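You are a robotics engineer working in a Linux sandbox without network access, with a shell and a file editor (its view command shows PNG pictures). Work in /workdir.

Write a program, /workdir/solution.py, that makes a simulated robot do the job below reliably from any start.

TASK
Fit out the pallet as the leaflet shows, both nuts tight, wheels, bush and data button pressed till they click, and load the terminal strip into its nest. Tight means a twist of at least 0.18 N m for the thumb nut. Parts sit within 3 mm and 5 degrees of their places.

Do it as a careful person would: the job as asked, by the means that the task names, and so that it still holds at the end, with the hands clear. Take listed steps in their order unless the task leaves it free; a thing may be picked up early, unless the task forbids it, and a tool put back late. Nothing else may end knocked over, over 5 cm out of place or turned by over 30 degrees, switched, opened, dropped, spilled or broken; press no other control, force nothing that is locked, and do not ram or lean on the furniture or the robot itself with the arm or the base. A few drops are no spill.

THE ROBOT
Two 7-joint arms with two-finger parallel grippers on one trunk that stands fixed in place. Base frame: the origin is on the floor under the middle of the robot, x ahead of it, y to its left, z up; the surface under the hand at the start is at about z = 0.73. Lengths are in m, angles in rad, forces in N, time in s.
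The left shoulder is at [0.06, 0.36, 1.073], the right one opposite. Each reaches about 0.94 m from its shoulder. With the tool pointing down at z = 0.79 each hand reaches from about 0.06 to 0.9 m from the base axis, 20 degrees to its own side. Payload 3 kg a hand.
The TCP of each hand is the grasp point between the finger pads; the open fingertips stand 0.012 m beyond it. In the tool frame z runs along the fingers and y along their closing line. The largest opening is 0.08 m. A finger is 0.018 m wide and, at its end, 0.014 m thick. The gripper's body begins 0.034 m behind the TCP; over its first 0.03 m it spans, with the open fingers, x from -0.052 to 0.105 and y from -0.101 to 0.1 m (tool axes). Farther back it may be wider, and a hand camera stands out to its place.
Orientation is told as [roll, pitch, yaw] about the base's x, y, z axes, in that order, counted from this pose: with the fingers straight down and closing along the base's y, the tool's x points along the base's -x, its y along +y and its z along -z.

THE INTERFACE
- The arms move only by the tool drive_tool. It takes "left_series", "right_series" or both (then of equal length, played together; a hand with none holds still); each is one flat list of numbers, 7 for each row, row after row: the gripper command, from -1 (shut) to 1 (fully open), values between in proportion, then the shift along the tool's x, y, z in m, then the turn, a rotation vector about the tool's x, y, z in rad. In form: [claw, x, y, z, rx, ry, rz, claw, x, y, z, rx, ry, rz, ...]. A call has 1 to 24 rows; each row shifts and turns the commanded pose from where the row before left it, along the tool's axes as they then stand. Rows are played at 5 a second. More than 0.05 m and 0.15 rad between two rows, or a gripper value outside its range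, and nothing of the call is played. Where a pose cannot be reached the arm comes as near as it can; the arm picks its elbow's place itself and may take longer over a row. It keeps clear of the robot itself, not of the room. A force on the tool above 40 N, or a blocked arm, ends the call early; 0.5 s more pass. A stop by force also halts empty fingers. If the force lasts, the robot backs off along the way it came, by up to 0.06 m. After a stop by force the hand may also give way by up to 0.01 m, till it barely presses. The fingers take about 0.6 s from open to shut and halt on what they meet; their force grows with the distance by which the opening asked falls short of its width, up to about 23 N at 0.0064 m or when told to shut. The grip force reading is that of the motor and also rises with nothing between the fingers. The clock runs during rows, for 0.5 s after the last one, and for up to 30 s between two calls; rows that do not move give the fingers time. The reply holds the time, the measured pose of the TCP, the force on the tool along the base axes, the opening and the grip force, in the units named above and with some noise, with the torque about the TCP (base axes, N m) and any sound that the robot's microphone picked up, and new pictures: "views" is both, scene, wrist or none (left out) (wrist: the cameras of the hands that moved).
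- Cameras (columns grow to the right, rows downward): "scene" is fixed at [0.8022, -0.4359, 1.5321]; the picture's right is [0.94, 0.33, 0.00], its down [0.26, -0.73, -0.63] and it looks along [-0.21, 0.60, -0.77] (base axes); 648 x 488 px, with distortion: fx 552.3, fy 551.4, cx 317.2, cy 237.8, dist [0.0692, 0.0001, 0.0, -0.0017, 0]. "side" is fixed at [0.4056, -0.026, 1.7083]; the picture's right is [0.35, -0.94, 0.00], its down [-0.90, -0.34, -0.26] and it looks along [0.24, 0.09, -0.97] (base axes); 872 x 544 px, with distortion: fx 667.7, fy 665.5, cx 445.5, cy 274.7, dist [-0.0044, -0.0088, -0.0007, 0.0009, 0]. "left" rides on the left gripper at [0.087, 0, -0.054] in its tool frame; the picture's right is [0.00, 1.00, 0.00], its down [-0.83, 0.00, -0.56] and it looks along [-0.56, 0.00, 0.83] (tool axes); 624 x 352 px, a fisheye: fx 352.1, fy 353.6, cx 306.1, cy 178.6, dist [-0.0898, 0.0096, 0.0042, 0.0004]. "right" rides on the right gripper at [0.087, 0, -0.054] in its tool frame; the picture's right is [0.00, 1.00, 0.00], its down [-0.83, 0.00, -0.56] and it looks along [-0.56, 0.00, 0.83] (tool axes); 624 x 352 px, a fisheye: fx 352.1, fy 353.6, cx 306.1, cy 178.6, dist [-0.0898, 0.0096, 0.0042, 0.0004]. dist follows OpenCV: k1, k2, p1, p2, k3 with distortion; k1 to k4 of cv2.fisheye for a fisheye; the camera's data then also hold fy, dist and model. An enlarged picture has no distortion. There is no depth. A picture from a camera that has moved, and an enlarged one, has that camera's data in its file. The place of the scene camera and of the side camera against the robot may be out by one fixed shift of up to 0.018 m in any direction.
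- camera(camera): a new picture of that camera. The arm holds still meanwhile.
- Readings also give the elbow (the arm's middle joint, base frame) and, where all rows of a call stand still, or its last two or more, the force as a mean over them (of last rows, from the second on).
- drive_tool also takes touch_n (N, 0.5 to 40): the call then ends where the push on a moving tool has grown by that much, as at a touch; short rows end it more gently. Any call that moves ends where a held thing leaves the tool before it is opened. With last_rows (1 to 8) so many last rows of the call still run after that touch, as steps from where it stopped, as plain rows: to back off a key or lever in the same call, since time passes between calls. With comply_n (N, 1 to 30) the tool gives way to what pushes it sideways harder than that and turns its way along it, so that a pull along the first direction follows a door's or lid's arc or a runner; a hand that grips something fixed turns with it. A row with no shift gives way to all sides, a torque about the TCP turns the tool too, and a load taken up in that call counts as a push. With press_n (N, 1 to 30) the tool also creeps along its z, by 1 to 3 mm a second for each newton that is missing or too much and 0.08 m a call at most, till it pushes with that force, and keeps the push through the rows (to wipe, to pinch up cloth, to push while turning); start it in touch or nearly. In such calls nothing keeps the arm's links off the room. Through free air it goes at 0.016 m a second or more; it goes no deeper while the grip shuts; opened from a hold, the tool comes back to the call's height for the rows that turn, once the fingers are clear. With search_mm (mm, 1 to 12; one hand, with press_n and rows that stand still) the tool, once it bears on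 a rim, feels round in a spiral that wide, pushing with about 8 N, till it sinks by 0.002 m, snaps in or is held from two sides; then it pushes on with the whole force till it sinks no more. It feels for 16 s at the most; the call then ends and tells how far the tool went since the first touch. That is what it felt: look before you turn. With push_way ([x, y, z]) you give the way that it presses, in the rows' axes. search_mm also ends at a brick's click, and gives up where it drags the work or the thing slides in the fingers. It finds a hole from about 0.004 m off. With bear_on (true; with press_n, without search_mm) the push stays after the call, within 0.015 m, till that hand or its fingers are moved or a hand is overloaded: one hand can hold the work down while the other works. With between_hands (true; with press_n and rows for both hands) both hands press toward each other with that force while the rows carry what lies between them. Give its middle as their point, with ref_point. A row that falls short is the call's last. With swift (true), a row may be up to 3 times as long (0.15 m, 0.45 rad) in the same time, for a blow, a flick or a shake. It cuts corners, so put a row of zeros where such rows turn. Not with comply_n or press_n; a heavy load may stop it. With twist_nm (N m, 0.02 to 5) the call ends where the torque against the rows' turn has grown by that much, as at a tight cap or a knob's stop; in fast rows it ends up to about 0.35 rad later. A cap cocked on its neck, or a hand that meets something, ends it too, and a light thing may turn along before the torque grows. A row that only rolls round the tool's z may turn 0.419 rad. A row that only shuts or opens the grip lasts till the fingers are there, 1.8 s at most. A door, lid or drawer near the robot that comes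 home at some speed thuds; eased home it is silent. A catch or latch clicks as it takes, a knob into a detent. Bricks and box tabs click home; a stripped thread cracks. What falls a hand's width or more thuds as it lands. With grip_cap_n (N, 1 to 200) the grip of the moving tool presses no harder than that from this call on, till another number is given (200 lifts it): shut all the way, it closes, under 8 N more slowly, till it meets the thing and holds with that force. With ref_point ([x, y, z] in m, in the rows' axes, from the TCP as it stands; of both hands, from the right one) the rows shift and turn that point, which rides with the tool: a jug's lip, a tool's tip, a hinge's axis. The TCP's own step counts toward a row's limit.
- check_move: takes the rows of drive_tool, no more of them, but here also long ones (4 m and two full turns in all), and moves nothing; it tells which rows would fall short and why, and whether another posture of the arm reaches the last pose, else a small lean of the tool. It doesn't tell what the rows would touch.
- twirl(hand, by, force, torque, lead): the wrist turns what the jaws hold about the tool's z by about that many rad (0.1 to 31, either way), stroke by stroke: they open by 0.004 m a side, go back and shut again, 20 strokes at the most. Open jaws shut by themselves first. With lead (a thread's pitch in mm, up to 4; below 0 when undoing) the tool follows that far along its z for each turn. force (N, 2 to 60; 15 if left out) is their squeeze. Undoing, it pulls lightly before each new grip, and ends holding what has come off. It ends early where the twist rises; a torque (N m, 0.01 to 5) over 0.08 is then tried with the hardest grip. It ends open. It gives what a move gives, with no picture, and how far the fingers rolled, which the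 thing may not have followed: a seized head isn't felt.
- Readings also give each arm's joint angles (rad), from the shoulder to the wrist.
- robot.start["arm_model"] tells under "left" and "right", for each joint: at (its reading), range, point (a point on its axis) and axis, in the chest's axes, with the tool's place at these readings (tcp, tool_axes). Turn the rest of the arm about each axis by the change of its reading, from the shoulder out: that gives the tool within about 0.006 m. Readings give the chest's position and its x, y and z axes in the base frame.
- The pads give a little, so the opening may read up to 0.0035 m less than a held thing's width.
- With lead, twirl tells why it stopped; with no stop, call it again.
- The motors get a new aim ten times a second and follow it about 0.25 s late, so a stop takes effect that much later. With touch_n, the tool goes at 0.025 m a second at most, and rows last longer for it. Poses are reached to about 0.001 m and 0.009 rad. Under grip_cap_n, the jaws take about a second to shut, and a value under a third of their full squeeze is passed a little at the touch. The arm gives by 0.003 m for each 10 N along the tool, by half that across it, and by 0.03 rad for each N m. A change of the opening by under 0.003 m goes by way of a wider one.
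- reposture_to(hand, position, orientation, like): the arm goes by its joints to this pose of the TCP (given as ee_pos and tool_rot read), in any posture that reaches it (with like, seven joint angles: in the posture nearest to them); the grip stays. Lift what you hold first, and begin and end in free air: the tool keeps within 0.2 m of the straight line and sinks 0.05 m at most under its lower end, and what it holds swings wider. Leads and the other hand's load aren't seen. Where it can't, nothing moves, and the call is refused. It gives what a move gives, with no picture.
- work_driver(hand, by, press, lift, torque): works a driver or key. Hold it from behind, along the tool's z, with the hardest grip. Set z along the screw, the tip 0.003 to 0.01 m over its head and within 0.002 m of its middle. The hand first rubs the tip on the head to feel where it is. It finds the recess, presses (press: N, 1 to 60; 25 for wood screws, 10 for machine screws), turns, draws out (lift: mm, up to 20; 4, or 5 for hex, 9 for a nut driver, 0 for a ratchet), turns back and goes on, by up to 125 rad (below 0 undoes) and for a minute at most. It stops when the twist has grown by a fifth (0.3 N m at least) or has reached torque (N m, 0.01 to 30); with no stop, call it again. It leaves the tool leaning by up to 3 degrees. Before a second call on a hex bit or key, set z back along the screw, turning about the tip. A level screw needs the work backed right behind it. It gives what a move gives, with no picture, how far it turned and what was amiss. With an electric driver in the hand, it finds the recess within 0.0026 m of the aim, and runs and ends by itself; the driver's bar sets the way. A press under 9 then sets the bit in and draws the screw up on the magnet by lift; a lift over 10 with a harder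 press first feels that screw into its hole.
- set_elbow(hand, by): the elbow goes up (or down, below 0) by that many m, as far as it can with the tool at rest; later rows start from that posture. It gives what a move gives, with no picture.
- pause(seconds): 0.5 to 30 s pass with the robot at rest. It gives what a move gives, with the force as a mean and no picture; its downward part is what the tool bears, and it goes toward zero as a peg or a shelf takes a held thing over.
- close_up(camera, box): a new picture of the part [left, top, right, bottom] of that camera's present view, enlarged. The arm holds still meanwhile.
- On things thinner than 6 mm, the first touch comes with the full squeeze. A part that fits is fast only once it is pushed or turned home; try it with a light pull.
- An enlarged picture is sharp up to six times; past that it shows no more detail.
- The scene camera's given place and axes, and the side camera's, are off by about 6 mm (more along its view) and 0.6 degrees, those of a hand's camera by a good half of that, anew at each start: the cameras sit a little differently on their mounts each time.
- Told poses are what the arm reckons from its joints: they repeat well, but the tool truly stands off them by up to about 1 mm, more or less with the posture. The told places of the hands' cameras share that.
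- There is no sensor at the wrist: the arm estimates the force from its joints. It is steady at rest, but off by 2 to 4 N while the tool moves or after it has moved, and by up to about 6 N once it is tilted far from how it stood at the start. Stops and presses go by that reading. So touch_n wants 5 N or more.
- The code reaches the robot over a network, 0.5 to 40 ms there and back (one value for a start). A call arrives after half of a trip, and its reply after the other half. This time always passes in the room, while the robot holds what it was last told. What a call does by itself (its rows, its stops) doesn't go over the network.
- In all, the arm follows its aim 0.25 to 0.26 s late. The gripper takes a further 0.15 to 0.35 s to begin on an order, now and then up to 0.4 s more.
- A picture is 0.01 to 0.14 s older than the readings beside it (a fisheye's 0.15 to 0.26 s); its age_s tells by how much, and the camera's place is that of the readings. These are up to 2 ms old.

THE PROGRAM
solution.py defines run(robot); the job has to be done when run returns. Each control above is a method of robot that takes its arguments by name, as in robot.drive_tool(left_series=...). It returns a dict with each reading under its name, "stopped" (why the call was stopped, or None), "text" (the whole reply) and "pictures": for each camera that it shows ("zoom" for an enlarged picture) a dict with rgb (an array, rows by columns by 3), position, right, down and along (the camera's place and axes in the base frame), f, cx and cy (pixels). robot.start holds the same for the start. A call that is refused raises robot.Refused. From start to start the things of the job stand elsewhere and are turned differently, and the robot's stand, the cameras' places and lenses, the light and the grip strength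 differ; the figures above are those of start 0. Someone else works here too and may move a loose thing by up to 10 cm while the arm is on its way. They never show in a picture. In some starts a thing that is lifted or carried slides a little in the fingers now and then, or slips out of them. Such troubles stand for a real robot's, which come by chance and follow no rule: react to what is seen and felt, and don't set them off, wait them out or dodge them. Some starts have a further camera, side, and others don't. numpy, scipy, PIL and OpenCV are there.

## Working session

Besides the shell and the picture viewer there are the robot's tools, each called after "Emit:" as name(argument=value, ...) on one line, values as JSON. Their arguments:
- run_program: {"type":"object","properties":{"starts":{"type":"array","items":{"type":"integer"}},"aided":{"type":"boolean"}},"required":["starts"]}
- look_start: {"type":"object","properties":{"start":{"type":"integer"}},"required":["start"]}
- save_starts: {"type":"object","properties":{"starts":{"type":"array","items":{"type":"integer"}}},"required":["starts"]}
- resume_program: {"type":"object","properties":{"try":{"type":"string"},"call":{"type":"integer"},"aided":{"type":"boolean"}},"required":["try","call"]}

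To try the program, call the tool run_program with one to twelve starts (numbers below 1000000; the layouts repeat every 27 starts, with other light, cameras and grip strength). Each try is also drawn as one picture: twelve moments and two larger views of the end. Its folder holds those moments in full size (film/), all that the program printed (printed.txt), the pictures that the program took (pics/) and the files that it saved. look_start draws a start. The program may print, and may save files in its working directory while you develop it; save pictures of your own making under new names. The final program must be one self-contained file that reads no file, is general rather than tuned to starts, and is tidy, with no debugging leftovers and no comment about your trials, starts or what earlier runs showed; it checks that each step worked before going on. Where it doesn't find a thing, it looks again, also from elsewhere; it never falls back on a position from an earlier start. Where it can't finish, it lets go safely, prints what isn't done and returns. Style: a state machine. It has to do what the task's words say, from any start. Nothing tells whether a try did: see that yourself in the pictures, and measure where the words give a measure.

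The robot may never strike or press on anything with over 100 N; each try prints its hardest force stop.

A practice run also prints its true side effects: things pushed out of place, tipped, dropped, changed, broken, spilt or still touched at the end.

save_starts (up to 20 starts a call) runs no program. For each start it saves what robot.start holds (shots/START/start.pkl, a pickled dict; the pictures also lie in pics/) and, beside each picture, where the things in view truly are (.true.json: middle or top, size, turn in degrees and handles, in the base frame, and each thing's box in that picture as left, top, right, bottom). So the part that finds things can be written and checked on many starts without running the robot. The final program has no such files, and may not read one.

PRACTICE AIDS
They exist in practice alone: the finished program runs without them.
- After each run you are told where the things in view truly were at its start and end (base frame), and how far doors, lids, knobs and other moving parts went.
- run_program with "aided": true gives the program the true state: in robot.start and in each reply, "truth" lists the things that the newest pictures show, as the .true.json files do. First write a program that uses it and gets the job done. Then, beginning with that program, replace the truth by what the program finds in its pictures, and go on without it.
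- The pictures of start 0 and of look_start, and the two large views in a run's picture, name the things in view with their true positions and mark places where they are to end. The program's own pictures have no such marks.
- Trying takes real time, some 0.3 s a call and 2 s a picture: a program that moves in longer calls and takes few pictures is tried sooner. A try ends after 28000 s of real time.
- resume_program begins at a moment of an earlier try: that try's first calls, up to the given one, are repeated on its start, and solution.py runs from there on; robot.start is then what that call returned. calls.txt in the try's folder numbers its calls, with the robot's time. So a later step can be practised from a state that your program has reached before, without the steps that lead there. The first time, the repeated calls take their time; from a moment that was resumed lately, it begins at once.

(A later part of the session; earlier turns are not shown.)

```bash
cd /workdir && python - <<'E'
import pickle,numpy as np,glob
np.set_printoptions(precision=2,suppress=True,linewidth=200)
def load(d):
    f=open(d+'/mov.pkl','rb'); recs=[]
    while True:
        try: recs.append((pickle.load(f),pickle.load(f)))
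        except EOFError: break
    return recs
recs=load('runs/036_start334')
for i in range(len(recs)-28,len(recs)-10):
    (h,q0,aim,goals),(q1,p)=recs[i]
    print(i,h,q0,'->',q1,len(goals),p[:3,3],p[:3,2])
for d in sorted(glob.glob('runs/03[2-6]_start*')):
    try: r=load(d)
    except Exception as e: continue
    q=np.array([x[1][0] for x in r])
    print(d[5:], 'q6min %.2f'%q[:,5].min(),'n<0.3',(q[:,5]<0.3).sum(),'n<0.15',(q[:,5]<0.15).sum(),'|q5|max %.2f'%np.abs(q[:,4]).max(),'q7 %.2f %.2f'%(q[:,6].min(),q[:,6].max()))
E
```

```text
156 left [ 0.16  0.09  0.09  2.11 -0.01  0.94  0.15] -> [ 0.11 -0.06  0.04  2.2   0.    0.99  0.15] 2 [0.57 0.28 1.05] [ 0. -0. -1.]
157 left [ 0.11 -0.06  0.04  2.2   0.    0.99  0.15] -> [ 0.33  0.2   0.24  1.88 -0.06  1.07  0.59] 7 [0.58 0.04 1.05] [ 0.  0. -1.]
158 left [ 0.33  0.2   0.24  1.88 -0.06  1.07  0.59] -> [ 0.36  0.26  0.26  1.81 -0.07  1.09  0.64] 1 [0.58 0.01 1.05] [ 0. -0. -1.]
159 left [ 0.36  0.26  0.26  1.81 -0.07  1.09  0.64] -> [ 0.19 -0.28  0.09  2.47  0.04  0.95  0.25] 7 [0.48 0.24 1.04] [ 0. -0. -1.]
160 left [ 0.19 -0.28  0.09  2.47  0.04  0.95  0.25] -> [ 0.02 -0.54 -0.13  2.71 -0.08  0.97 -0.05] 5 [0.42 0.4  1.03] [ 0. -0. -1.]
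161 right [ 0.02 -0.53 -0.12  2.7  -0.08  0.97 -0.05] -> [ 0.17 -0.02  0.07  2.16  0.    1.    0.24] 7 [ 0.58 -0.23  1.05] [ 0.  0. -1.]
162 right [ 0.17 -0.02  0.07  2.16  0.    1.    0.24] -> [ 0.27  0.2   0.14  2.17 -0.54  0.77 -0.06] 7 [ 0.59 -0.17  0.95] [ 0.2  -0.27 -0.94]
163 right [ 0.27  0.2   0.14  2.17 -0.54  0.77 -0.06] -> [ 0.45  0.53  0.13  1.97 -1.02  0.92 -0.39] 7 [ 0.61 -0.11  0.85] [ 0.37 -0.51 -0.78]
164 right [ 0.45  0.53  0.13  1.97 -1.02  0.92 -0.39] -> [ 0.56  0.76  0.12  1.76 -1.17  1.1  -0.71] 4 [ 0.62 -0.07  0.8 ] [ 0.45 -0.62 -0.64]
165 right [ 0.56  0.76  0.12  1.76 -1.17  1.1  -0.71] -> [ 0.55  0.8   0.09  1.76 -1.2   1.05 -0.7 ] 1 [ 0.63 -0.09  0.78] [ 0.45 -0.62 -0.64]
166 right [ 0.55  0.84  0.09  1.73 -1.21  1.03 -0.68] -> [ 0.54  0.81  0.09  1.75 -1.2   1.04 -0.69] 1 [ 0.63 -0.09  0.77] [ 0.45 -0.62 -0.64]
167 right [ 0.54  0.81  0.09  1.75 -1.2   1.04 -0.69] -> [ 0.3   0.63  0.07  2.05 -1.3   0.28 -0.08] 7 [ 0.61 -0.11  0.78] [ 0.42 -0.09 -0.9 ]
168 right [ 0.3   0.63  0.07  2.05 -1.3   0.28 -0.08] -> [ 0.27  0.72 -0.13  2.09 -1.29 -0.45  0.34] 6 [ 0.6  -0.13  0.79] [ 0.35  0.41 -0.84]
169 right [ 0.27  0.72 -0.13  2.09 -1.29 -0.45  0.34] -> [ 0.17  0.61 -0.04  2.03 -1.7  -0.39  0.74] 1 [ 0.6  -0.13  0.84] [ 0.35  0.41 -0.84]
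170 right [ 0.17  0.61 -0.04  2.03 -1.7  -0.39  0.74] -> [ 0.2   0.32 -0.16  2.09 -2.59 -0.57  2.06] 7 [ 0.52 -0.25  0.92] [ 0.22  0.25 -0.94]
171 right [ 0.2   0.32 -0.16  2.09 -2.59 -0.57  2.06] -> [ 0.21  0.3  -0.17  2.1  -2.59 -0.56  2.07] 6 [ 0.52 -0.25  0.92] [ 0.22  0.24 -0.94]
172 right [ 0.21  0.3  -0.17  2.1  -2.59 -0.56  2.07] -> [ 0.22  0.3  -0.19  2.1  -2.6  -0.57  2.09] 6 [ 0.52 -0.25  0.92] [ 0.22  0.24 -0.95]
173 right [ 0.22  0.3  -0.19  2.1  -2.6  -0.57  2.09] -> [ 0.24  0.29 -0.21  2.12 -2.59 -0.56  2.09] 6 [ 0.51 -0.26  0.92] [ 0.22  0.23 -0.95]
032_start200 q6min 0.19 n<0.3 6 n<0.15 0 |q5|max 1.64 q7 -2.15 1.05
032_start201 q6min 0.80 n<0.3 0 n<0.15 0 |q5|max 0.30 q7 -0.93 1.06
032_start202 q6min 0.21 n<0.3 4 n<0.15 0 |q5|max 1.86 q7 -2.29 1.06
032_start203 q6min 0.28 n<0.3 2 n<0.15 0 |q5|max 0.41 q7 -2.27 1.15
032_start204 q6min 0.22 n<0.3 9 n<0.15 0 |q5|max 1.08 q7 -2.22 1.25
032_start205 q6min 0.68 n<0.3 0 n<0.15 0 |q5|max 0.26 q7 -1.18 1.26
032_start206 q6min 0.79 n<0.3 0 n<0.15 0 |q5|max 0.28 q7 -0.94 1.06
032_start207 q6min 0.19 n<0.3 6 n<0.15 0 |q5|max 0.79 q7 -2.32 1.16
032_start208 q6min 0.41 n<0.3 0 n<0.15 0 |q5|max 0.36 q7 -1.18 1.27
032_start209 q6min 0.78 n<0.3 0 n<0.15 0 |q5|max 0.15 q7 -1.06 1.15
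032_start211 q6min 0.68 n<0.3 0 n<0.15 0 |q5|max 0.26 q7 -1.17 1.27
032_start212 q6min -0.19 n<0.3 4 n<0.15 2 |q5|max 1.14 q7 -2.32 1.42
034_start300 q6min 0.62 n<0.3 0 n<0.15 0 |q5|max 0.89 q7 -1.35 1.30
034_start301 q6min 0.26 n<0.3 5 n<0.15 0 |q5|max 0.96 q7 -2.31 1.57
034_start302 q6min 0.26 n<0.3 3 n<0.15 0 |q5|max 0.81 q7 -2.28 1.49
034_start303 q6min 0.25 n<0.3 5 n<0.15 0 |q5|max 1.36 q7 -2.09 1.29
034_start304 q6min 0.17 n<0.3 3 n<0.15 0 |q5|max 0.76 q7 -2.58 1.05
034_start305 q6min 0.20 n<0.3 9 n<0.15 0 |q5|max 1.04 q7 -2.52 1.47
034_start306 q6min 0.13 n<0.3 6 n<0.15 2 |q5|max 0.55 q7 -1.49 1.42
034_start307 q6min -0.13 n<0.3 10 n<0.15 5 |q5|max 1.81 q7 -2.99 1.96
034_start309 q6min 0.21 n<0.3 6 n<0.15 0 |q5|max 1.44 q7 -2.27 1.84
034_start313 q6min 0.29 n<0.3 3 n<0.15 0 |q5|max 1.08 q7 -1.77 1.29
034_start314 q6min 0.16 n<0.3 3 n<0.15 0 |q5|max 0.67 q7 -2.38 1.21
034_start317 q6min 0.32 n<0.3 0 n<0.15 0 |q5|max 0.78 q7 -1.17 1.16
035_start320 q6min -0.02 n<0.3 1 n<0.15 1 |q5|max 1.29 q7 -2.65 1.26
035_start321 q6min 0.18 n<0.3 5 n<0.15 0 |q5|max 1.44 q7 -2.66 1.75
035_start322 q6min 0.14 n<0.3 6 n<0.15 1 |q5|max 1.56 q7 -2.95 1.76
035_start323 q6min 0.37 n<0.3 0 n<0.15 0 |q5|max 0.32 q7 -1.51 1.26
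035_start324 q6min 0.28 n<0.3 2 n<0.15 0 |q5|max 1.18 q7 -2.76 1.76
035_start325 q6min 0.33 n<0.3 0 n<0.15 0 |q5|max 1.07 q7 -2.70 1.61
035_start326 q6min 0.27 n<0.3 2 n<0.15 0 |q5|max 0.51 q7 -3.10 1.40
035_start327 q6min 0.62 n<0.3 0 n<0.15 0 |q5|max 0.83 q7 -1.22 1.42
035_start328 q6min 0.09 n<0.3 20 n<0.15 4 |q5|max 1.17 q7 -1.19 1.84
035_start329 q6min 0.20 n<0.3 6 n<0.15 0 |q5|max 1.64 q7 -3.00 1.82Traceback (most recent call last):
  File "<stdin>", line 17, in <module>
IndexError: too many indices for array: array is 1-dimensional, but 2 were indexed
```

```bash
cd /workdir && cat mock.py | head -150; cat mk.py; cat ed.py; cat dev.py
```

```text
"""a crude stand-in for the robot, with perception replaced by the truth: tests the flow of the state machine"""
import sys,pickle,time
exec(open('t11.py').read().split("if __name__")[0].replace("dev.load('g')","dev.load('z')"))
import random
class Refused(Exception): pass
class Mock:
    Refused=Refused
    def __init__(s,n,trouble=0):
        s.start=pickle.load(open(f'shots/{n}/start.pkl','rb')); s.arms,s.world,_,_=setup(n); s.t=0; s.n=0; s.trouble=trouble; s.rng=random.Random(n)
        s.pose={a.hand:a.pose for a in s.arms}; s.open={h:.08 for h in HANDS}; s.turned=0; s.job=None; s.minspare=1; s.held={}; s.q={a.hand:np.array(s.start[a.hand+'_joint angles']) for a in s.arms}; s.ey=0; s.rep=0; s.swiv=0; s.last=None; s.lim=9
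    def reply(s,stopped=None,text=''):
        r={'stopped':stopped,'text':text,'time_s':s.t}
        for h in HANDS:
            r[h+'_ee_pos']=s.pose[h][:3,3].tolist(); r[h+'_tool_rot']=Rotation.from_matrix(s.pose[h][:3,:3]@TOOL_DOWN).as_euler('xyz').tolist(); r[h+'_opening']=s.open[h]; r[h+'_joint angles']=s.q[h].tolist()
        return r
    def reposture_to(s,hand,position,orientation,like):
        s.q[hand]=np.array(like); s.rep+=1; s.swiv+=s.last!='rep'; s.last='rep'; s.t+=1; return s.reply()
    def drive_tool(s,**kw):
        s.last='drive'; s.n+=1; stopped=None; text=''; state=s.job.now
        for a in s.arms:
            h=a.hand
            if h+'_series' not in kw: continue
            rows=np.array(kw[h+'_series']).reshape(-1,7); assert 1<=len(rows)<=24; s.t+=.5+.2*len(rows)
            for r in rows:
                assert np.linalg.norm(r[1:4])<=.05 and (np.linalg.norm(r[4:])<=.15 or (abs(r[6])<=.419 and r[4]==r[5]==0)),(state,r)
                s.pose[h]=s.pose[h]@pose(r[1:4],turn(r[4:])); sp,roll,_=a.posture(s.pose[h][None])
                if np.abs(r[1:]).max()>0:
                    s.q[h]=a.chain.toward(s.q[h],s.pose[h]); s.ey=max(s.ey,a.chain.at(s.q[h])[2][1,1]); lim=np.minimum(s.q[h]-a.chain.limits[:,0],a.chain.limits[:,1]-s.q[h]); s.lim=min(s.lim,lim.min())
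                    if lim.min()<.08: print('   limit',state,h,lim.argmin(),s.q[h].round(2))
                if sp[0]<.004 or not a.roll_range[0]+.1<roll[0]<a.roll_range[1]-.1: print('   reach',state,h,s.pose[h][:3,3]*1e3,sp*1e3,roll/DEG)
                w=(r[0]+1)*.04
                if w<.001 and s.open[h]>w:
                    if state=='grasp' and h not in s.held:
                        m=s.job.move; s.open[h]=m.grip.width*MM-.001; p=min(s.world.loose,key=lambda p:distance(p.pose,m.part.pose)); s.held[h]=(p,inverse(m.grip.tool)); s.world.loose.remove(p)
                    elif state=='tighten': s.open[h]=.025
                    elif state=='pull_pallet': s.open[h]=.0078
                elif w>.001:
                    s.open[h]=w
                    if h in s.held:
                        p,rel=s.held.pop(h); p.pose=righted(p.kind,levelled(s.pose[h]@rel))
                        if state!='insert': s.world.loose.append(p)
            if 'touch_n' in kw and state in('insert','set_down'):
                m=s.job.move; z=(m.target@inverse(s.job.held))[2,3]
                if s.rng.random()<s.trouble and state=='insert': z+=m.part.kind.travel*MM
                elif m.part.kind.clicks and s.rng.random()>s.trouble: text='heard: snap'
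                s.pose[h][2,3]=z; stopped='as much as was asked'
            if state=='tighten' and len(rows)==1 and rows[0][6]: s.open[h]=.0247+.0004*(s.n//3%2)
            if state=='press' and 'touch_n' in kw and s.rng.random()<.5: text='heard: snap'
            if h in s.held and state=='carry' and s.rng.random()<s.trouble:
                s.world.loose.append(s.held.pop(h)[0]); s.open[h]=0; stopped='a held thing left'
        return s.reply(stopped,text)
class FakeView:
    screens=[]
def test(n,trouble):
    m=Mock(n,trouble); w=m.world; g=globals(); R=m.rng
    Arm.overview=lambda s:FakeView(); Arm.close_up=lambda s,*a:FakeView()
    g.update(find_board=lambda v:w.board,find_pallet=lambda v,b:m.job.bench.pallet if m.job.bench.pallet is not None else w.pallet,find_leaflet=lambda v,b:w.leaflet,fit_level=lambda sh,st,*a,**k:(st,1),fit=lambda sh,st,*a,**k:(st,1),calibrate=lambda v,s,p:(np.eye(4),p),agreement=lambda *a:1,
      search_holders=lambda *a:None,search_table=lambda a,b,*r,**k:[b.enter(Part(p.kind,p.pose.copy())) for p in w.loose],look_again=lambda a,b,p:Part(p.kind,p.pose,float(R.random()>trouble/2)),measure_pallet=lambda *a:FakeView(),
      measure_held=lambda a,k,h,pushed:h if R.random()>trouble/2 else None,measure_seated=lambda v,b,s:Part(s.kind,s.on(b.pallet)),fell_into=lambda *a:False)
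    job=m.job=Job(m)
    for st in State:
        if st is not State.END:
            def mk(name,f):
                def h(): job.now=name; return f()
                return h
            setattr(job,st.name.lower(),mk(st.name.lower(),getattr(job,st.name.lower())))
    t0=time.time(); job.run(); print(n,f'sim {m.t:.0f}s calls {m.n} swivels {m.swiv}/{m.rep} elbow gap {(w.board[1,3]+.54-.12-m.ey)*1e3:.0f} lim {m.lim:.2f} cpu {time.time()-t0:.0f}s',flush=True)
if __name__=='__main__':
    for n in [int(a) for a in sys.argv[2:]] or range(27): test(n,float(sys.argv[1]))
"""builds solution.py: mk.py [final]"""
import dev,sys
src=dev.load('z')
if 'final' not in sys.argv: src+=open('/workdir/tail.py').read()
if 'drop' in sys.argv: src+=open('/workdir/drop.py').read()
compile(src,'solution.py','exec'); open('/workdir/solution.py','w').write(src)
def sub(f,a,b,n=1):
    f='/workdir/'+f; s=open(f).read(); assert a in s,(f,a); open(f,'w').write(s.replace(a,b) if n==0 else s.replace(a,b,n))
def cut(f,a,b,new):
    """replace from the start of a up to the start of b (None: the end)"""
    f='/workdir/'+f; s=open(f).read(); i=s.index(a); j=len(s) if b is None else s.index(b,i+1); open(f,'w').write(s[:i]+new+s[j:])
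"""development helpers: loads the src parts into one namespace"""
import glob,os
def load(upto='z'):
    src=''.join(open(f).read() for f in sorted(glob.glob('/workdir/src/*.py')) if os.path.basename(f)[0]<=upto)
    open('/workdir/built.py','w').write(src)
    return src
def overlay(view,items,scale=1,gain=1.4):
    import cv2,numpy as np
    im=cv2.convertScaleAbs(cv2.resize(view.rgb,None,fx=scale,fy=scale,interpolation=cv2.INTER_CUBIC),alpha=gain)
    cols=[(255,0,255),(0,255,255),(255,255,0),(0,255,0)]
    for k,(shape,where) in enumerate(items):
        _,px,_=view.edge_samples(shape,where)
        for u in (px+.5)*scale-.5: cv2.circle(im,tuple(np.round(u*16).astype(int).tolist()),12,cols[k%4],-1,cv2.LINE_AA,4)
    return im
def sheet(ims,name,cols=3):
    import cv2,numpy as np
    H=max(i.shape[0] for i in ims); W=max(i.shape[1] for i in ims)
    ims=[np.pad(i,((0,H-i.shape[0]),(0,W-i.shape[1]),(0,0))) for i in ims]
    while len(ims)%cols: ims.append(ims[0]*0)
    cv2.imwrite(name,np.vstack([np.hstack(ims[i:i+cols]) for i in range(0,len(ims),cols)])[:,:,::-1])
if __name__=='__main__': load()
```

```bash
cd /workdir && cat src/e_bench.py src/f_finding.py
```

```text
# ---------------------------------------------------------------- what stands on the table

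TABLE_TOP = 0.73
BOARD_TOP = TABLE_TOP + BOARD_THICKNESS * MM
PLATE_TOP = BOARD_TOP + PLATE_THICKNESS * MM
PALLET, BOARD, HOLDERS = pallet_shape(), board_shape(), holders_shape()
LEAFLET, SURROUNDINGS = leaflet_shape(), surroundings_shape()
BOARD_SLAB = Shape(10).block(*BOARD_HALF, -BOARD_THICKNESS, 0)
ROUND = 24


@dataclass(frozen=True, eq=False)
class Kind:
    """A sort of part. Lengths are in mm, in its own frame, where z is up once it is fitted."""
    name: str
    shape: Shape
    colour: str
    spins: int     # how many turns about z leave it looking the same
    width: float   # along x, where it is gripped
    floor: float   # the fingers stay above this z
    seats: tuple   # its places on the pallet
    seated: float  # its origin's height over the plate there
    travel: float  # how far it slides from the first touch to there
    clicks: bool = False
    ends_alike: bool = False
    rights_itself: float = 0  # let go at this many degrees from upright, it surely ends upright

    @property
    def reversible(self):
        """Whether it fits either way up; a snap takes only one way."""
        return self.ends_alike and not self.clicks

    @property
    def large(self):
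        return self.width >= 30

    @cached_property
    def radius(self):
        return np.linalg.norm(np.vstack(self.shape.hulls()), axis=1).max()


DOWEL = Kind("dowel", dowel_shape(), "grey", ROUND, 8, -3, DOWEL_HOLES, 8.4, 9, ends_alike=True)
NEST = Kind("nest", nest_shape(), "black", 1, 56, -8, ((0, 0),), 8.1, 29, rights_itself=20)
NUT = Kind("thumb nut", nut_shape(), "yellow", ROUND, 26, -6, STUDS, 32.3, 7, rights_itself=22)
WHEEL = Kind("wheel", wheel_shape(), "white", ROUND, 26, -6, POSTS, 8.7, 12, clicks=True, ends_alike=True, rights_itself=28)
BUTTON = Kind("data button", button_shape(), "blue", ROUND, 24, -5.5, (BUTTON_HOLE,), 6.2, 9, clicks=True, rights_itself=8)
BUSH = Kind("bush", bush_shape(), "red", ROUND, 18, -6, (BUSH_HOLE,), 6.7, 9, clicks=True, rights_itself=10)
FLAG = Kind("flag", flag_shape(), "yellow", 2, 4, 2, (FLAG_SLOT,), 8, 9, ends_alike=True)
STRIP = Kind("terminal strip", strip_shape(), "orange", 2, 30, -2, (POCKET,), 18.7, 6, rights_itself=25)
LEAFLET_ORDER = (DOWEL, NEST, NUT, WHEEL, BUTTON, BUSH, FLAG, STRIP)


@dataclass(eq=False)
class Part:
    kind: Kind
    pose: np.ndarray
    score: float = 1.0
    view: View = None      # the picture that it was last seen in
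    suspect: bool = False  # seen as it was when that led nowhere
    seat: "Seat" = None    # where it sits without having clicked

    @property
    def tilt(self):
        return angle_between(self.pose[:3, 2], UP)


def placed(parts):
    return [(part.kind.shape, part.pose) for part in parts]


@dataclass(eq=False)
class Seat:
    """A place on the pallet, and how far the work there has got."""
    kind: Kind
    at: tuple
    height: float
    filled: bool = False
    done: bool = False
    efforts: int = 0  # half turns or presses given to its part

    def on(self, pallet):
        return pallet @ pose(np.array([*self.at, self.height]) * MM)

    def fill(self, clicked):
        self.filled, self.efforts = True, 0
        self.done = clicked if self.kind.clicks else self.kind is not NUT

    def clear(self):
        self.filled, self.done, self.height = False, False, self.kind.seated


class Terrain:
    """The height of whatever stands at each spot of the table."""
    CORNER = np.array([0.35, -0.65])
    CELLS = (850, 1450)

    def __init__(self, things):
        self.heights = np.full(self.CELLS, TABLE_TOP, np.float32)
        patches = [(apply(where, hull), 0) for shape, where in things for hull in shape.hulls()]
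        patches += [(apply(where, rim), depth) for shape, where in things for rim, depth in shape.hollows]
        for corners, depth in sorted(patches, key=lambda patch: patch[0][:, 2].max() + patch[1] / 10):
            outline = cv2.convexHull(((corners[:, 1::-1] - self.CORNER[::-1]) / MM).round().astype(np.int32))
            cv2.fillConvexPoly(self.heights, outline, float(corners[:, 2].max() - depth))
        self.widened = {0: self.heights}

    def under(self, points, margin=0):
        """The greatest height within margin mm of each point; with a margin below 0, the least."""
        if margin not in self.widened:
            spread, square = (cv2.dilate if margin > 0 else cv2.erode), round(0.41 * abs(margin))
            self.widened[margin] = spread(spread(self.heights, np.ones((2 * square + 1,) * 2, np.uint8)),
                                          cv2.getStructuringElement(cv2.MORPH_CROSS, (3, 3)),
                                          iterations=abs(margin) - square)
        cell = np.clip(((points[..., :2] - self.CORNER) / MM + 0.5).astype(int), 0, np.array(self.CELLS) - 1)
        return self.widened[margin][cell[..., 0], cell[..., 1]]

    def gap(self, points, margin=0):
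        return (points[..., 2] - self.under(points, margin)).min(-1)


class Bench:
    """All that is known of the table."""

    def __init__(self):
        self.board = self.pallet = self.leaflet = None
        self.loose = []
        self.suspects = []  # parts as they were thought to lie when that led nowhere
        self.seats = [Seat(kind, at, kind.seated) for kind in LEAFLET_ORDER for at in kind.seats]

    @property
    def wall(self):
        """The y of the wall on the left; till the board is found, the wall is taken to be close by."""
        return WALL_ASIDE * MM + (0 if self.board is None else self.board[1, 3])

    def fitted(self, without=None):
        return [Part(seat.kind, seat.on(self.pallet)) for seat in self.seats if seat.filled and seat is not without]

    def holders(self):
        """The kinds that stand in holders on the board, each with its pose there."""
        places = [(DOWEL, (*at, 18)) for at in DOWEL_HOLDERS] + [(FLAG, (*FLAG_HOLDER, 17))]
        return [(kind, self.board @ pose(np.array(place) * MM)) for kind, place in places]

    def in_holder(self, part):
        return part.tilt < 12 * DEG and any(distance(where, part.pose) < 11 * MM for _, where in self.holders())

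    def on_pallet(self, part):
        points = apply(inverse(self.pallet) @ part.pose, part.kind.shape.skin)
        return (np.abs(points[:, :2]) / MM < np.add(PLATE_HALF, 10)).all(1).any()

    def fixed_things(self, without=None):
        return [(HOLDERS, self.board), (PALLET, self.pallet)] + placed(self.fitted(without))

    def near_things(self, without=None):
        """What stands on the board, less one part or seat."""
        return self.fixed_things(without) + placed(part for part in self.loose if part is not without)

    def things(self, without=None):
        if self.board is None:
            return []
        return [(BOARD_SLAB, self.board), (LEAFLET, self.leaflet), (SURROUNDINGS, self.board)] + self.near_things(without)

    def open_seats(self, kind):
        return [seat for seat in self.seats if seat.kind is kind and not seat.filled]

    def unfinished(self):
        """A seat whose part is in but not yet fast, or None."""
        return next((seat for seat in self.seats if seat.filled and not seat.done), None)

    def parts(self, kind):
        return [part for part in self.loose if part.kind is kind]

    def missing(self, or_suspect=False):
        """The kinds of which fewer parts are known than are still needed."""
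        return [kind for kind in LEAFLET_ORDER
                if sum(not (or_suspect and part.suspect) for part in self.parts(kind)) < len(self.open_seats(kind))]

    def enter(self, part):
        """Notes a part. Of two that would stand in one place, or of too many, the less clear is dropped."""
        for other in self.suspects:
            if other.kind is part.kind and distance(other.pose, part.pose) < 8 * MM and abs(other.tilt - part.tilt) < 20 * DEG:
                part.score, part.suspect = min(part.score - 0.15, 0.8), True
        kept = []
        for other in sorted([*self.loose, part], key=lambda known: -known.score):
            apart = all(distance(other.pose, known.pose) > 0.3 * (other.kind.width + known.kind.width) * MM for known in kept)
            if apart and sum(known.kind is other.kind for known in kept) < len(self.open_seats(other.kind)):
                kept.append(other)
        self.loose = kept

    def terrain(self, without=None, more=()):
        return Terrain(self.things(without) + list(more))

    def ground(self, parts):
        """What a loose part can lie on, with some of the other loose ones."""
        return Terrain([(BOARD_SLAB, self.board), (LEAFLET, self.leaflet), *self.fixed_things(), *placed(parts)])


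# ---------------------------------------------------------------- finding things

# Log brightness, log red/green and log blue/green, each less that of the kit's green board.
PALETTE = {"board": (0, 0, 0), "table": (0.25, 0.15, 0.13), "grey": (0.45, 0.26, 0.05),
           "black": (-0.6, 0.18, 0.25), "yellow": (0.1, 0.44, -0.55), "orange": (0.1, 0.8, -0.3),
           "red": (0, 0.9, 0.12), "blue": (0.1, -0.03, 0.36)}
BOARD_TONE = np.float32([4.45, -0.25, -0.03])
PALE = ("grey", "white")
RECOGNISED, PLAIN_RECOGNISED = 0.55, 0.65  # the latter for a part that is little more than two lines


def colours_of(tone):
    """For each name of the palette, where that is the nearest colour."""
    apart = [(((tone - np.float32(entry)) * np.float32([0.22, 1, 1])) ** 2).sum(-1) for entry in PALETTE.values()]
    nearest = np.argmin(apart, 0)
    return {name: nearest == index for index, name in enumerate(PALETTE)}


def largest_patch(mask):
    """Its cells."""
    count, labels, stats, _ = cv2.connectedComponentsWithStats(mask)
    return np.argwhere(labels == 1 + (stats[1:, cv2.CC_STAT_AREA].argmax() if count > 1 else 0))


class Plan:
    """A picture redrawn on a level as seen from straight above, and sorted into colours."""

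    def __init__(self, view, middle, half, cell, board_tone=None):
        self.view, self.cell = view, cell
        self.corner = middle - np.array([*half, 0])
        counts = (2 * np.array(half) / cell).astype(int)
        self.points = self.point(np.stack(np.indices(counts), -1))
        pixels = view.project(self.points.reshape(-1, 3)).reshape(*counts, 2).astype(np.float32)
        self.shown = ((pixels > 1) & (pixels < view.size - 2)).all(-1)
        self.open = self.shown.copy()
        for shape, where in view.screens:
            self.cover(shape, where, 10 * MM)
        red, green, blue = cv2.split(cv2.remap(view.log, pixels, None, cv2.INTER_LINEAR))
        tone = np.stack([(red + green + blue) / 3, red - green, blue - green], -1)
        if board_tone is None:
            on_board = colours_of(tone - BOARD_TONE)["board"] & self.open
            board_tone = np.median(tone[on_board], 0) if on_board.sum() > 2000 else BOARD_TONE
        self.board_tone = board_tone
        self.colours = colours_of(tone - board_tone)
        light = np.clip((tone[..., 0] - board_tone[0]) * self.open * 100 + 100, 0, 255).astype(np.uint8)
        around = cv2.medianBlur(light, 2 * round(30 * MM / cell) + 1)
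        self.colours["white"] = self.colours["grey"] & (light > around.astype(int) + 12)
        self.taken = np.zeros_like(self.open)  # by known parts, on which only a large one can lie

    def point(self, cells):
        return self.corner + np.concatenate([cells, np.zeros_like(cells[..., :1])], -1) * self.cell

    def disc(self, radius):
        return cv2.getStructuringElement(cv2.MORPH_ELLIPSE, (2 * round(radius / self.cell) + 1,) * 2)

    def outline(self, shape, where, margin=0.0):
        """Where a thing appears on the plan."""
        mask, eye = np.zeros(self.points.shape[:2], np.uint8), self.view.eye
        for hull in shape.hulls():
            rays = unit(apply(where, hull) - eye)
            points = eye + rays * (self.corner[2] - eye[2]) / np.minimum(rays[:, 2:], -0.05)
            cells = ((points - self.corner)[:, 1::-1] / self.cell).round().astype(np.int32)
            cv2.fillConvexPoly(mask, cv2.convexHull(cells), 1)
        return cv2.dilate(mask, self.disc(margin)) > 0

    def cover(self, shape, where, margin=3 * MM):
        """Leaves a known thing out of all further search."""
        self.open &= ~self.outline(shape, where, margin)

    def smoothed(self, mask, gaps, specks):
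        """The mask without gaps and specks of those radii."""
        mask = cv2.morphologyEx(mask.astype(np.uint8), cv2.MORPH_CLOSE, self.disc(gaps))
        return cv2.morphologyEx(mask, cv2.MORPH_OPEN, self.disc(specks))

    def rectangle(self, mask):
        """The level pose, long side along y, and the size of the largest patch."""
        cells = largest_patch(mask)
        if not len(cells):
            return None, np.zeros(2)
        middle, size, angle = cv2.minAreaRect(cells.astype(np.float32))
        yaw = wrap(2 * (angle + 90 * (size[0] > size[1])) * DEG) / 2
        return pose(self.point(np.array(middle)), about_z(yaw)), np.sort(size) * self.cell

    def best_spot(self, kind):
        """The level pose where the plan looks most like that kind of part, or None."""
        mask = (self.colours[kind.colour] & self.open & (kind.large | ~self.taken)).astype(np.uint8)
        if kind.spins == ROUND:
            radius = kind.width * MM / 2
            inner, outer, hole = self.disc(0.8 * radius), self.disc(1.5 * radius), self.disc(0.4 * radius)
            inner, rim, hole = (np.pad(part, (len(outer) - len(part)) // 2) for part in (inner, self.disc(1.15 * radius), hole))
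            kernel = (inner - hole) / (inner - hole).sum() - (outer - rim) / (outer - rim).sum() * 0.8
            share = cv2.GaussianBlur(cv2.filter2D(mask.astype(np.float32), -1, kernel), (0, 0), 1.5 * MM / self.cell)
            return pose(self.points.reshape(-1, 3)[share.argmax()]) if share.max() > 0.42 else None
        return self.rectangle(self.smoothed(mask, 4 * MM, max(kind.width, 10) * MM / 3))[0]

    def spots(self, kind):
        """Such poses, one after the other."""
        for _ in range(20):
            spot = self.best_spot(kind)
            if spot is None:
                return
            yield spot
            self.colours[kind.colour] &= ~self.outline(kind.shape, spot, 2 * MM)


def stray_spots(view, pallet):
    """Places where the plate shows edges that belong to nothing known; a pale part on it stands out by no more."""
    def widened(mask, by):
        return cv2.dilate(mask.astype(np.uint8), cv2.getStructuringElement(cv2.MORPH_ELLIPSE, (2 * by + 1,) * 2)) > 0

    half = np.array(PLATE_HALF)
    cells = np.stack(np.indices(2 * half + 1), -1)
    points = apply(pallet, np.concatenate([cells - half, np.ones_like(cells[..., :1])], -1) * MM)
    hidden = ~view.shows(points.reshape(-1, 3)).reshape(cells.shape[:2])
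    rims = np.zeros_like(hidden)
    rims[tuple((PALLET.edges[PALLET.edges[:, 0, 2] == 0, 0, :2] / MM + half).round().astype(int).T)] = True
    pixels = view.project(points.reshape(-1, 3)).reshape(cells.shape).astype(np.float32)
    strength = cv2.remap(np.float32(view.edge_map(2).max(0)), pixels, None, cv2.INTER_LINEAR)
    stray = (strength > 0.6) & ~widened(hidden, 6) & ~widened(rims, 5)
    count, labels = cv2.connectedComponents(widened(stray, 4).astype(np.uint8))
    patches = sorted((points[stray & (labels == label)] for label in range(1, count)), key=len, reverse=True)
    return [pose((patch.min(0) + patch.max(0)) / 2) for patch in patches[:2] if len(patch) > 30]


def find_board(view):
    plan = Plan(view, np.array([0.75, 0.05, BOARD_TOP]), (0.3, 0.6), 2 * MM)
    where, size = plan.rectangle(plan.smoothed(plan.colours["board"] & plan.open, 0, 3 * MM))
    if np.abs(size - 2 * MM * np.array(BOARD_HALF)).max() > 25 * MM:
        return None
    return fit_level(BOARD, where, view, (15, 2), (12, 8, 5, 3))[0]


def find_pallet(view, board):
    """The pallet as a grey plate or, with parts on it, as the large patch that is not the board."""
    plan = Plan(view, raised(board, PLATE_THICKNESS * MM)[:3, 3], (0.2, 0.33), 2 * MM)
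    for mask in (plan.colours["grey"], ~plan.colours["board"]):
        where, size = plan.rectangle(plan.smoothed(mask & plan.open & plan.outline(BOARD_SLAB, board), 2 * MM, 20 * MM))
        if np.abs(size - 2 * MM * np.array(PLATE_HALF)).max() < 20 * MM:
            return fit_level(PALLET, where, view, (10, 4), (10, 6, 4, 2.5))[0]
    return None


def find_leaflet(view, board):
    """The leaflet behind the board: first along the board's edge by its white, then by its outline."""
    behind = board @ pose((BOARD_HALF[0] * MM + 8 * MM, 0, -BOARD_THICKNESS * MM))
    board_tone = Plan(view, board[:3, 3], (0.12, 0.3), 3 * MM).board_tone
    plan = Plan(view, apply(behind, [0.03, 0, 0.035]), (0.008, 0.4), 2 * MM, board_tone)
    votes = ((1.0 * ~(plan.colours["table"] | plan.colours["board"]) - 0.5) * plan.open).sum(0)
    best = np.convolve(votes, np.ones(LEAFLET_HALF_WIDTH + 1), "same").argmax()
    start = shifted(behind, [0, plan.points[0, best, 1] - behind[1, 3], 0])
    return fit_level(LEAFLET, start, view, (9, 1.5), (12, 8, 5, 3))[0]


def tilted(rings):
    """Rotations that tilt the z axis by each (degrees, count) in so many directions."""
    return [about_z(2 * math.pi * index / count) @ about_x(tilt * DEG) for tilt, count in rings for index in range(count)]


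def postures(kind, heading):
    """The ways that a part commonly lies. heading is its long side's turn."""
    if kind.spins == ROUND:
        return tilted(((0, 1), (20, 8), (38, 10), (56, 12), (90, 18), (180, 1)))
    if kind is FLAG:
        return [about_z(heading + yaw * DEG) @ about_y(tilt * DEG)
                for tilt, yaws in ((0, (0, 90)), (90, range(0, 180, 15))) for yaw in yaws]
    tilts = (np.eye(3), about_x(8 * DEG), about_x(-8 * DEG), about_y(15 * DEG), about_y(-15 * DEG),
             about_y(90 * DEG), about_y(180 * DEG))
    return [about_z(heading + yaw) @ tilt for tilt in tilts for yaw in (0, math.pi)]


def leaning(heading):
    """The ways that a block leans on something with one long side up."""
    return [about_z(heading + yaw * DEG) @ about_x(pitch * DEG) @ about_y(roll * DEG)
            for yaw, pitch, roll in itertools.product((-10, 0, 10), (-10, 0, 10), (-50, -38, -25, 25, 38, 50))]


ODD_TILTS = ((72, 16), (108, 16), (125, 12), (142, 10), (160, 8))
BLOCK_FLIPS = (np.eye(3), about_y(math.pi), about_z(math.pi), about_x(math.pi))


def flipped(kind, where):
    """The unlike poses in which a block fills the same space, beginning with that one."""
    middle = pose(kind.shape.solids[0][1])
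    return [where @ middle @ pose(rotation=flip) @ inverse(middle) for flip in BLOCK_FLIPS[:4 // kind.spins]]


def outlined(kind, spot, view):
    """Poses in which a block would fill the patch of its colour near the spot; some of it may be hidden."""
    def placings(rotations):
        wanted = normals @ view.eye - np.abs(normals @ rotations) @ half
        weights = np.ones_like(wanted)
        for _ in range(5):
            weighted = normals.T * weights[:, None]
            middles = np.linalg.solve(weighted @ normals + 0.01 * np.eye(3), weighted @ wanted[..., None] + 0.01 * spot[:3, 3:])[..., 0]
            excess = (middles @ normals.T - wanted) / MM
            stress = np.where(excess > 0, 1, 3)
            weights = stress / (1 + (excess / 2) ** 2)
        return middles, (stress * np.log1p((excess / 2) ** 2)).sum(1)

    plan = Plan(view, spot[:3, 3], (1.4 * kind.radius + 0.02,) * 2, 0.6 * MM)
    patch = plan.point(largest_patch(plan.smoothed(plan.colours[kind.colour] & plan.shown, 2 * MM, kind.width * MM / 10)))
    if not len(patch):
        return
    outward = np.array([about_z(angle * DEG)[:, 0] for angle in range(0, 360, 10)])
    normals = unit(np.cross(patch[(patch @ outward.T).argmax(0)] - view.eye, np.cross(UP, outward)))
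    (_, middle, half), chance = kind.shape.solids[0], np.random.default_rng(0)
    rotations = Rotation.from_quat(chance.normal(size=(6000, 4))).as_matrix()
    costs = placings(rotations)[1]
    for _ in range(8):
        rough = rotations[costs.argmin()]
        costs[np.abs(np.einsum("nij,ij->nj", rotations, rough)).min(1) > math.cos(20 * DEG)] = np.inf
        near = Rotation.from_rotvec(chance.normal(0, 4 * DEG, (400, 3))).as_matrix() @ rough
        middles, fine = placings(near)
        yield from flipped(kind, pose(middles[fine.argmin()], near[fine.argmin()]) @ pose(-middle))


def facing(kind, where, way):
    """The same pose, told with the part's z along that way if both its ends look alike."""
    return where @ END_OVER_END if kind.ends_alike and where[:3, 2] @ way < 0 else where


def righted(kind, where, way=UP):
    """The same pose, told facing that way and with a round part's x level."""
    where = facing(kind, where, way)
    if kind.spins != ROUND:
        return where
    axis = where[:3, 2]
    bearing = math.atan2(axis[0], -axis[1]) if abs(axis[2]) < 0.9999 else 0.0
    return pose(where[:3, 3], about_z(bearing) @ about_x(angle_between(axis, UP)))


def levelled(where):
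    """The nearest pose that has one of its axes upright."""
    axis = where[:3, np.abs(where[2, :3]).argmax()]
    return pose(where[:3, 3], swing(axis, UP * np.sign(axis[2])) @ where[:3, :3])


def is_level(where, within):
    return np.linalg.norm(difference(levelled(where), where)[3:]) < within * DEG


def lowered(points, where, view, ground, margin):
    """The poses along the line of sight at which the points lie on the ground, widened by margin."""
    sight = (where[:3, 3] - view.eye) / (where[2, 3] - view.eye[2])
    shifts = np.outer(np.arange(TABLE_TOP, PLATE_TOP + 0.08, MM) - where[2, 3], sight)
    gaps = ground.gap(apply(where, points) + shifts[:, None], margin)
    firsts = np.flatnonzero(np.diff(gaps > 0, prepend=False) & (gaps > 0))
    return [shifted(where, shifts[first] - sight * min(gaps[first], MM)) for first in firsts] or [where]


def landings(shape, where, view, ground):
    """Where a part may lie along the line of sight: beside thin things, and on them."""
    return lowered(shape.skin, where, view, ground, -3), lowered(shape.cloud, where, view, ground, 0)


def rests(shape, where, ground):
    """Whether a part would stay so: it touches the ground on all sides of its middle."""
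    points = apply(where, shape.cloud)
    gaps = points[:, 2] - ground.under(points, 2)
    touching = points[gaps < np.clip(gaps.min(), 0, 3 * MM) + 2.5 * MM] - points.mean(0)
    sides = np.array([about_z(angle * DEG)[0] for angle in range(0, 360, 20)])
    return len(touching) > 0 and (touching @ sides.T).max(0).min() > -2.5 * MM


def credible(kind, where, score, view, ground):
    """The agreement, less for a pose that is mostly hidden, would not stay, sinks into the ground,
    has print for a face, or puts a part's telling side out of sight."""
    shape = kind.shape
    shown = len(view.edge_samples(shape, where)[0]) / max(len(shape.seen_edges(apply(inverse(where), view.eye))[0]), 1)
    score *= shown if kind is DOWEL else min(2 * shown, 1)
    points = apply(where, shape.cloud)
    if ground.gap(points, 2) > 20 * MM or points[:, 2].min() < TABLE_TOP - 20 * MM:
        return 0.0
    sunk = np.clip(-ground.gap(points, -3) / MM - 0.7, 0, 3)
    score -= max(view.clutter(shape, where) - 0.4, 0) if kind is WHEEL else 0
    upturned = {NEST: 0.3, STRIP: 0.15}.get(kind, 0) * (where[2, 2] < -0.5)
    return score - 0.25 * (not rests(shape, where, ground)) - sunk * (0.02 if kind.large else 0.05) - upturned


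def settle(kind, where, view, ground):
    """Refines the pose of a loose part, which lies level if it nearly does. Returns it and how credible it is."""
    def refined(start, slack, tilt):
        low, high = (min(each, key=lambda landing: distance(landing, start)) for each in landings(kind.shape, start, view, ground))
        prior = low if start[2, 3] < low[2, 3] else high if start[2, 3] > high[2, 3] else start
        slack += distance(low, high) / MM / 3
        slacks = (max(slack, 3), max(slack, 3), slack, tilt, tilt, 10)
        found, score = fit(kind.shape, start if tilt > 1 else prior, [view], slacks, (1.5, 1, 0.6, 0.4), prior=prior)
        return found, credible(kind, found, score, view, ground)

    where, score = refined(where, 1.5, 10)
    on_flat = np.ptp(ground.under(apply(where, kind.shape.skin), 2)) < 2 * MM
    if is_level(where, 25 if on_flat else 10):
        level, level_score = refined(levelled(where), 0.4, 0.1)
        if level_score > score - (0.12 if on_flat else 0.05):
            where, score = level, level_score
    return righted(kind, where), score


def crossed(part, view):
    """The pose, near the line of sight on which a part was last seen, that best fits this view too."""
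    sight = unit(part.pose[:3, 3] - part.view.eye)
    guesses = (fit(part.kind.shape, shifted(part.pose, depth * MM * sight), [view, part.view], (6, 6, 6, 15, 15, 15), (3, 2, 1.2, 0.7))
               for depth in range(-24, 25, 4))
    return max(guesses, key=lambda guess: guess[1])[0]


def identify(kind, spot, view, ground, thorough):
    """How a part lies that the view shows near the spot: its pose, and how credible that is."""
    def merit(guess):
        where, score = guess
        return (score - 0.3) * math.sqrt(len(view.edge_samples(shape, where)[0])) * (1 + 0.08 * where[2, 2])

    def landed(rotations, reach):
        for rotation in rotations:
            tried = []
            for where in itertools.chain(*landings(shape, pose(spot[:3, 3], rotation), view, ground)):
                if all(distance(where, other) > 8 * MM for other in tried):
                    tried.append(where)
                    yield view.best_shift(shape, where, reach * MM)

    def best_from(starts, slack, reaches):
        likeliest = sorted((fit(shape, start, [view], slack, reaches) for start in starts), key=merit, reverse=True)[:8]
        return max((settle(kind, where, view, ground) for where, _ in likeliest), key=merit, default=(spot, 0))

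    shape, large = kind.shape, kind.large
    plain = best_from(landed(postures(kind, yaw_of(spot)), 12 if large else 9), (4, 4, 4, 8, 8, 8),
                      (3, 2, 1, 0.6) if large else (1.5, 1, 0.6))
    if plain[1] > 0.75 or not (thorough or large):
        return plain
    if kind.spins == ROUND:
        odd = best_from(landed(tilted(ODD_TILTS), 16), (6, 6, 4, 10, 10, 10), (2, 1.5, 1, 0.6))
    else:
        odd = best_from(outlined(kind, spot, view), (10,) * 6, (4, 2.5, 1.5, 1, 0.6))
    if kind.large and thorough and odd[1] < 0.75:
        rough = best_from(landed(leaning(yaw_of(spot)), 20), (10,) * 6, (4, 2.5, 1.5, 1, 0.6))[0]
        odd = max([odd, *(settle(kind, start, view, ground) for start in flipped(kind, rough))], key=lambda guess: guess[1])
    return odd if odd[1] > max(0.6, plain[1] + 0.1) else plain
```

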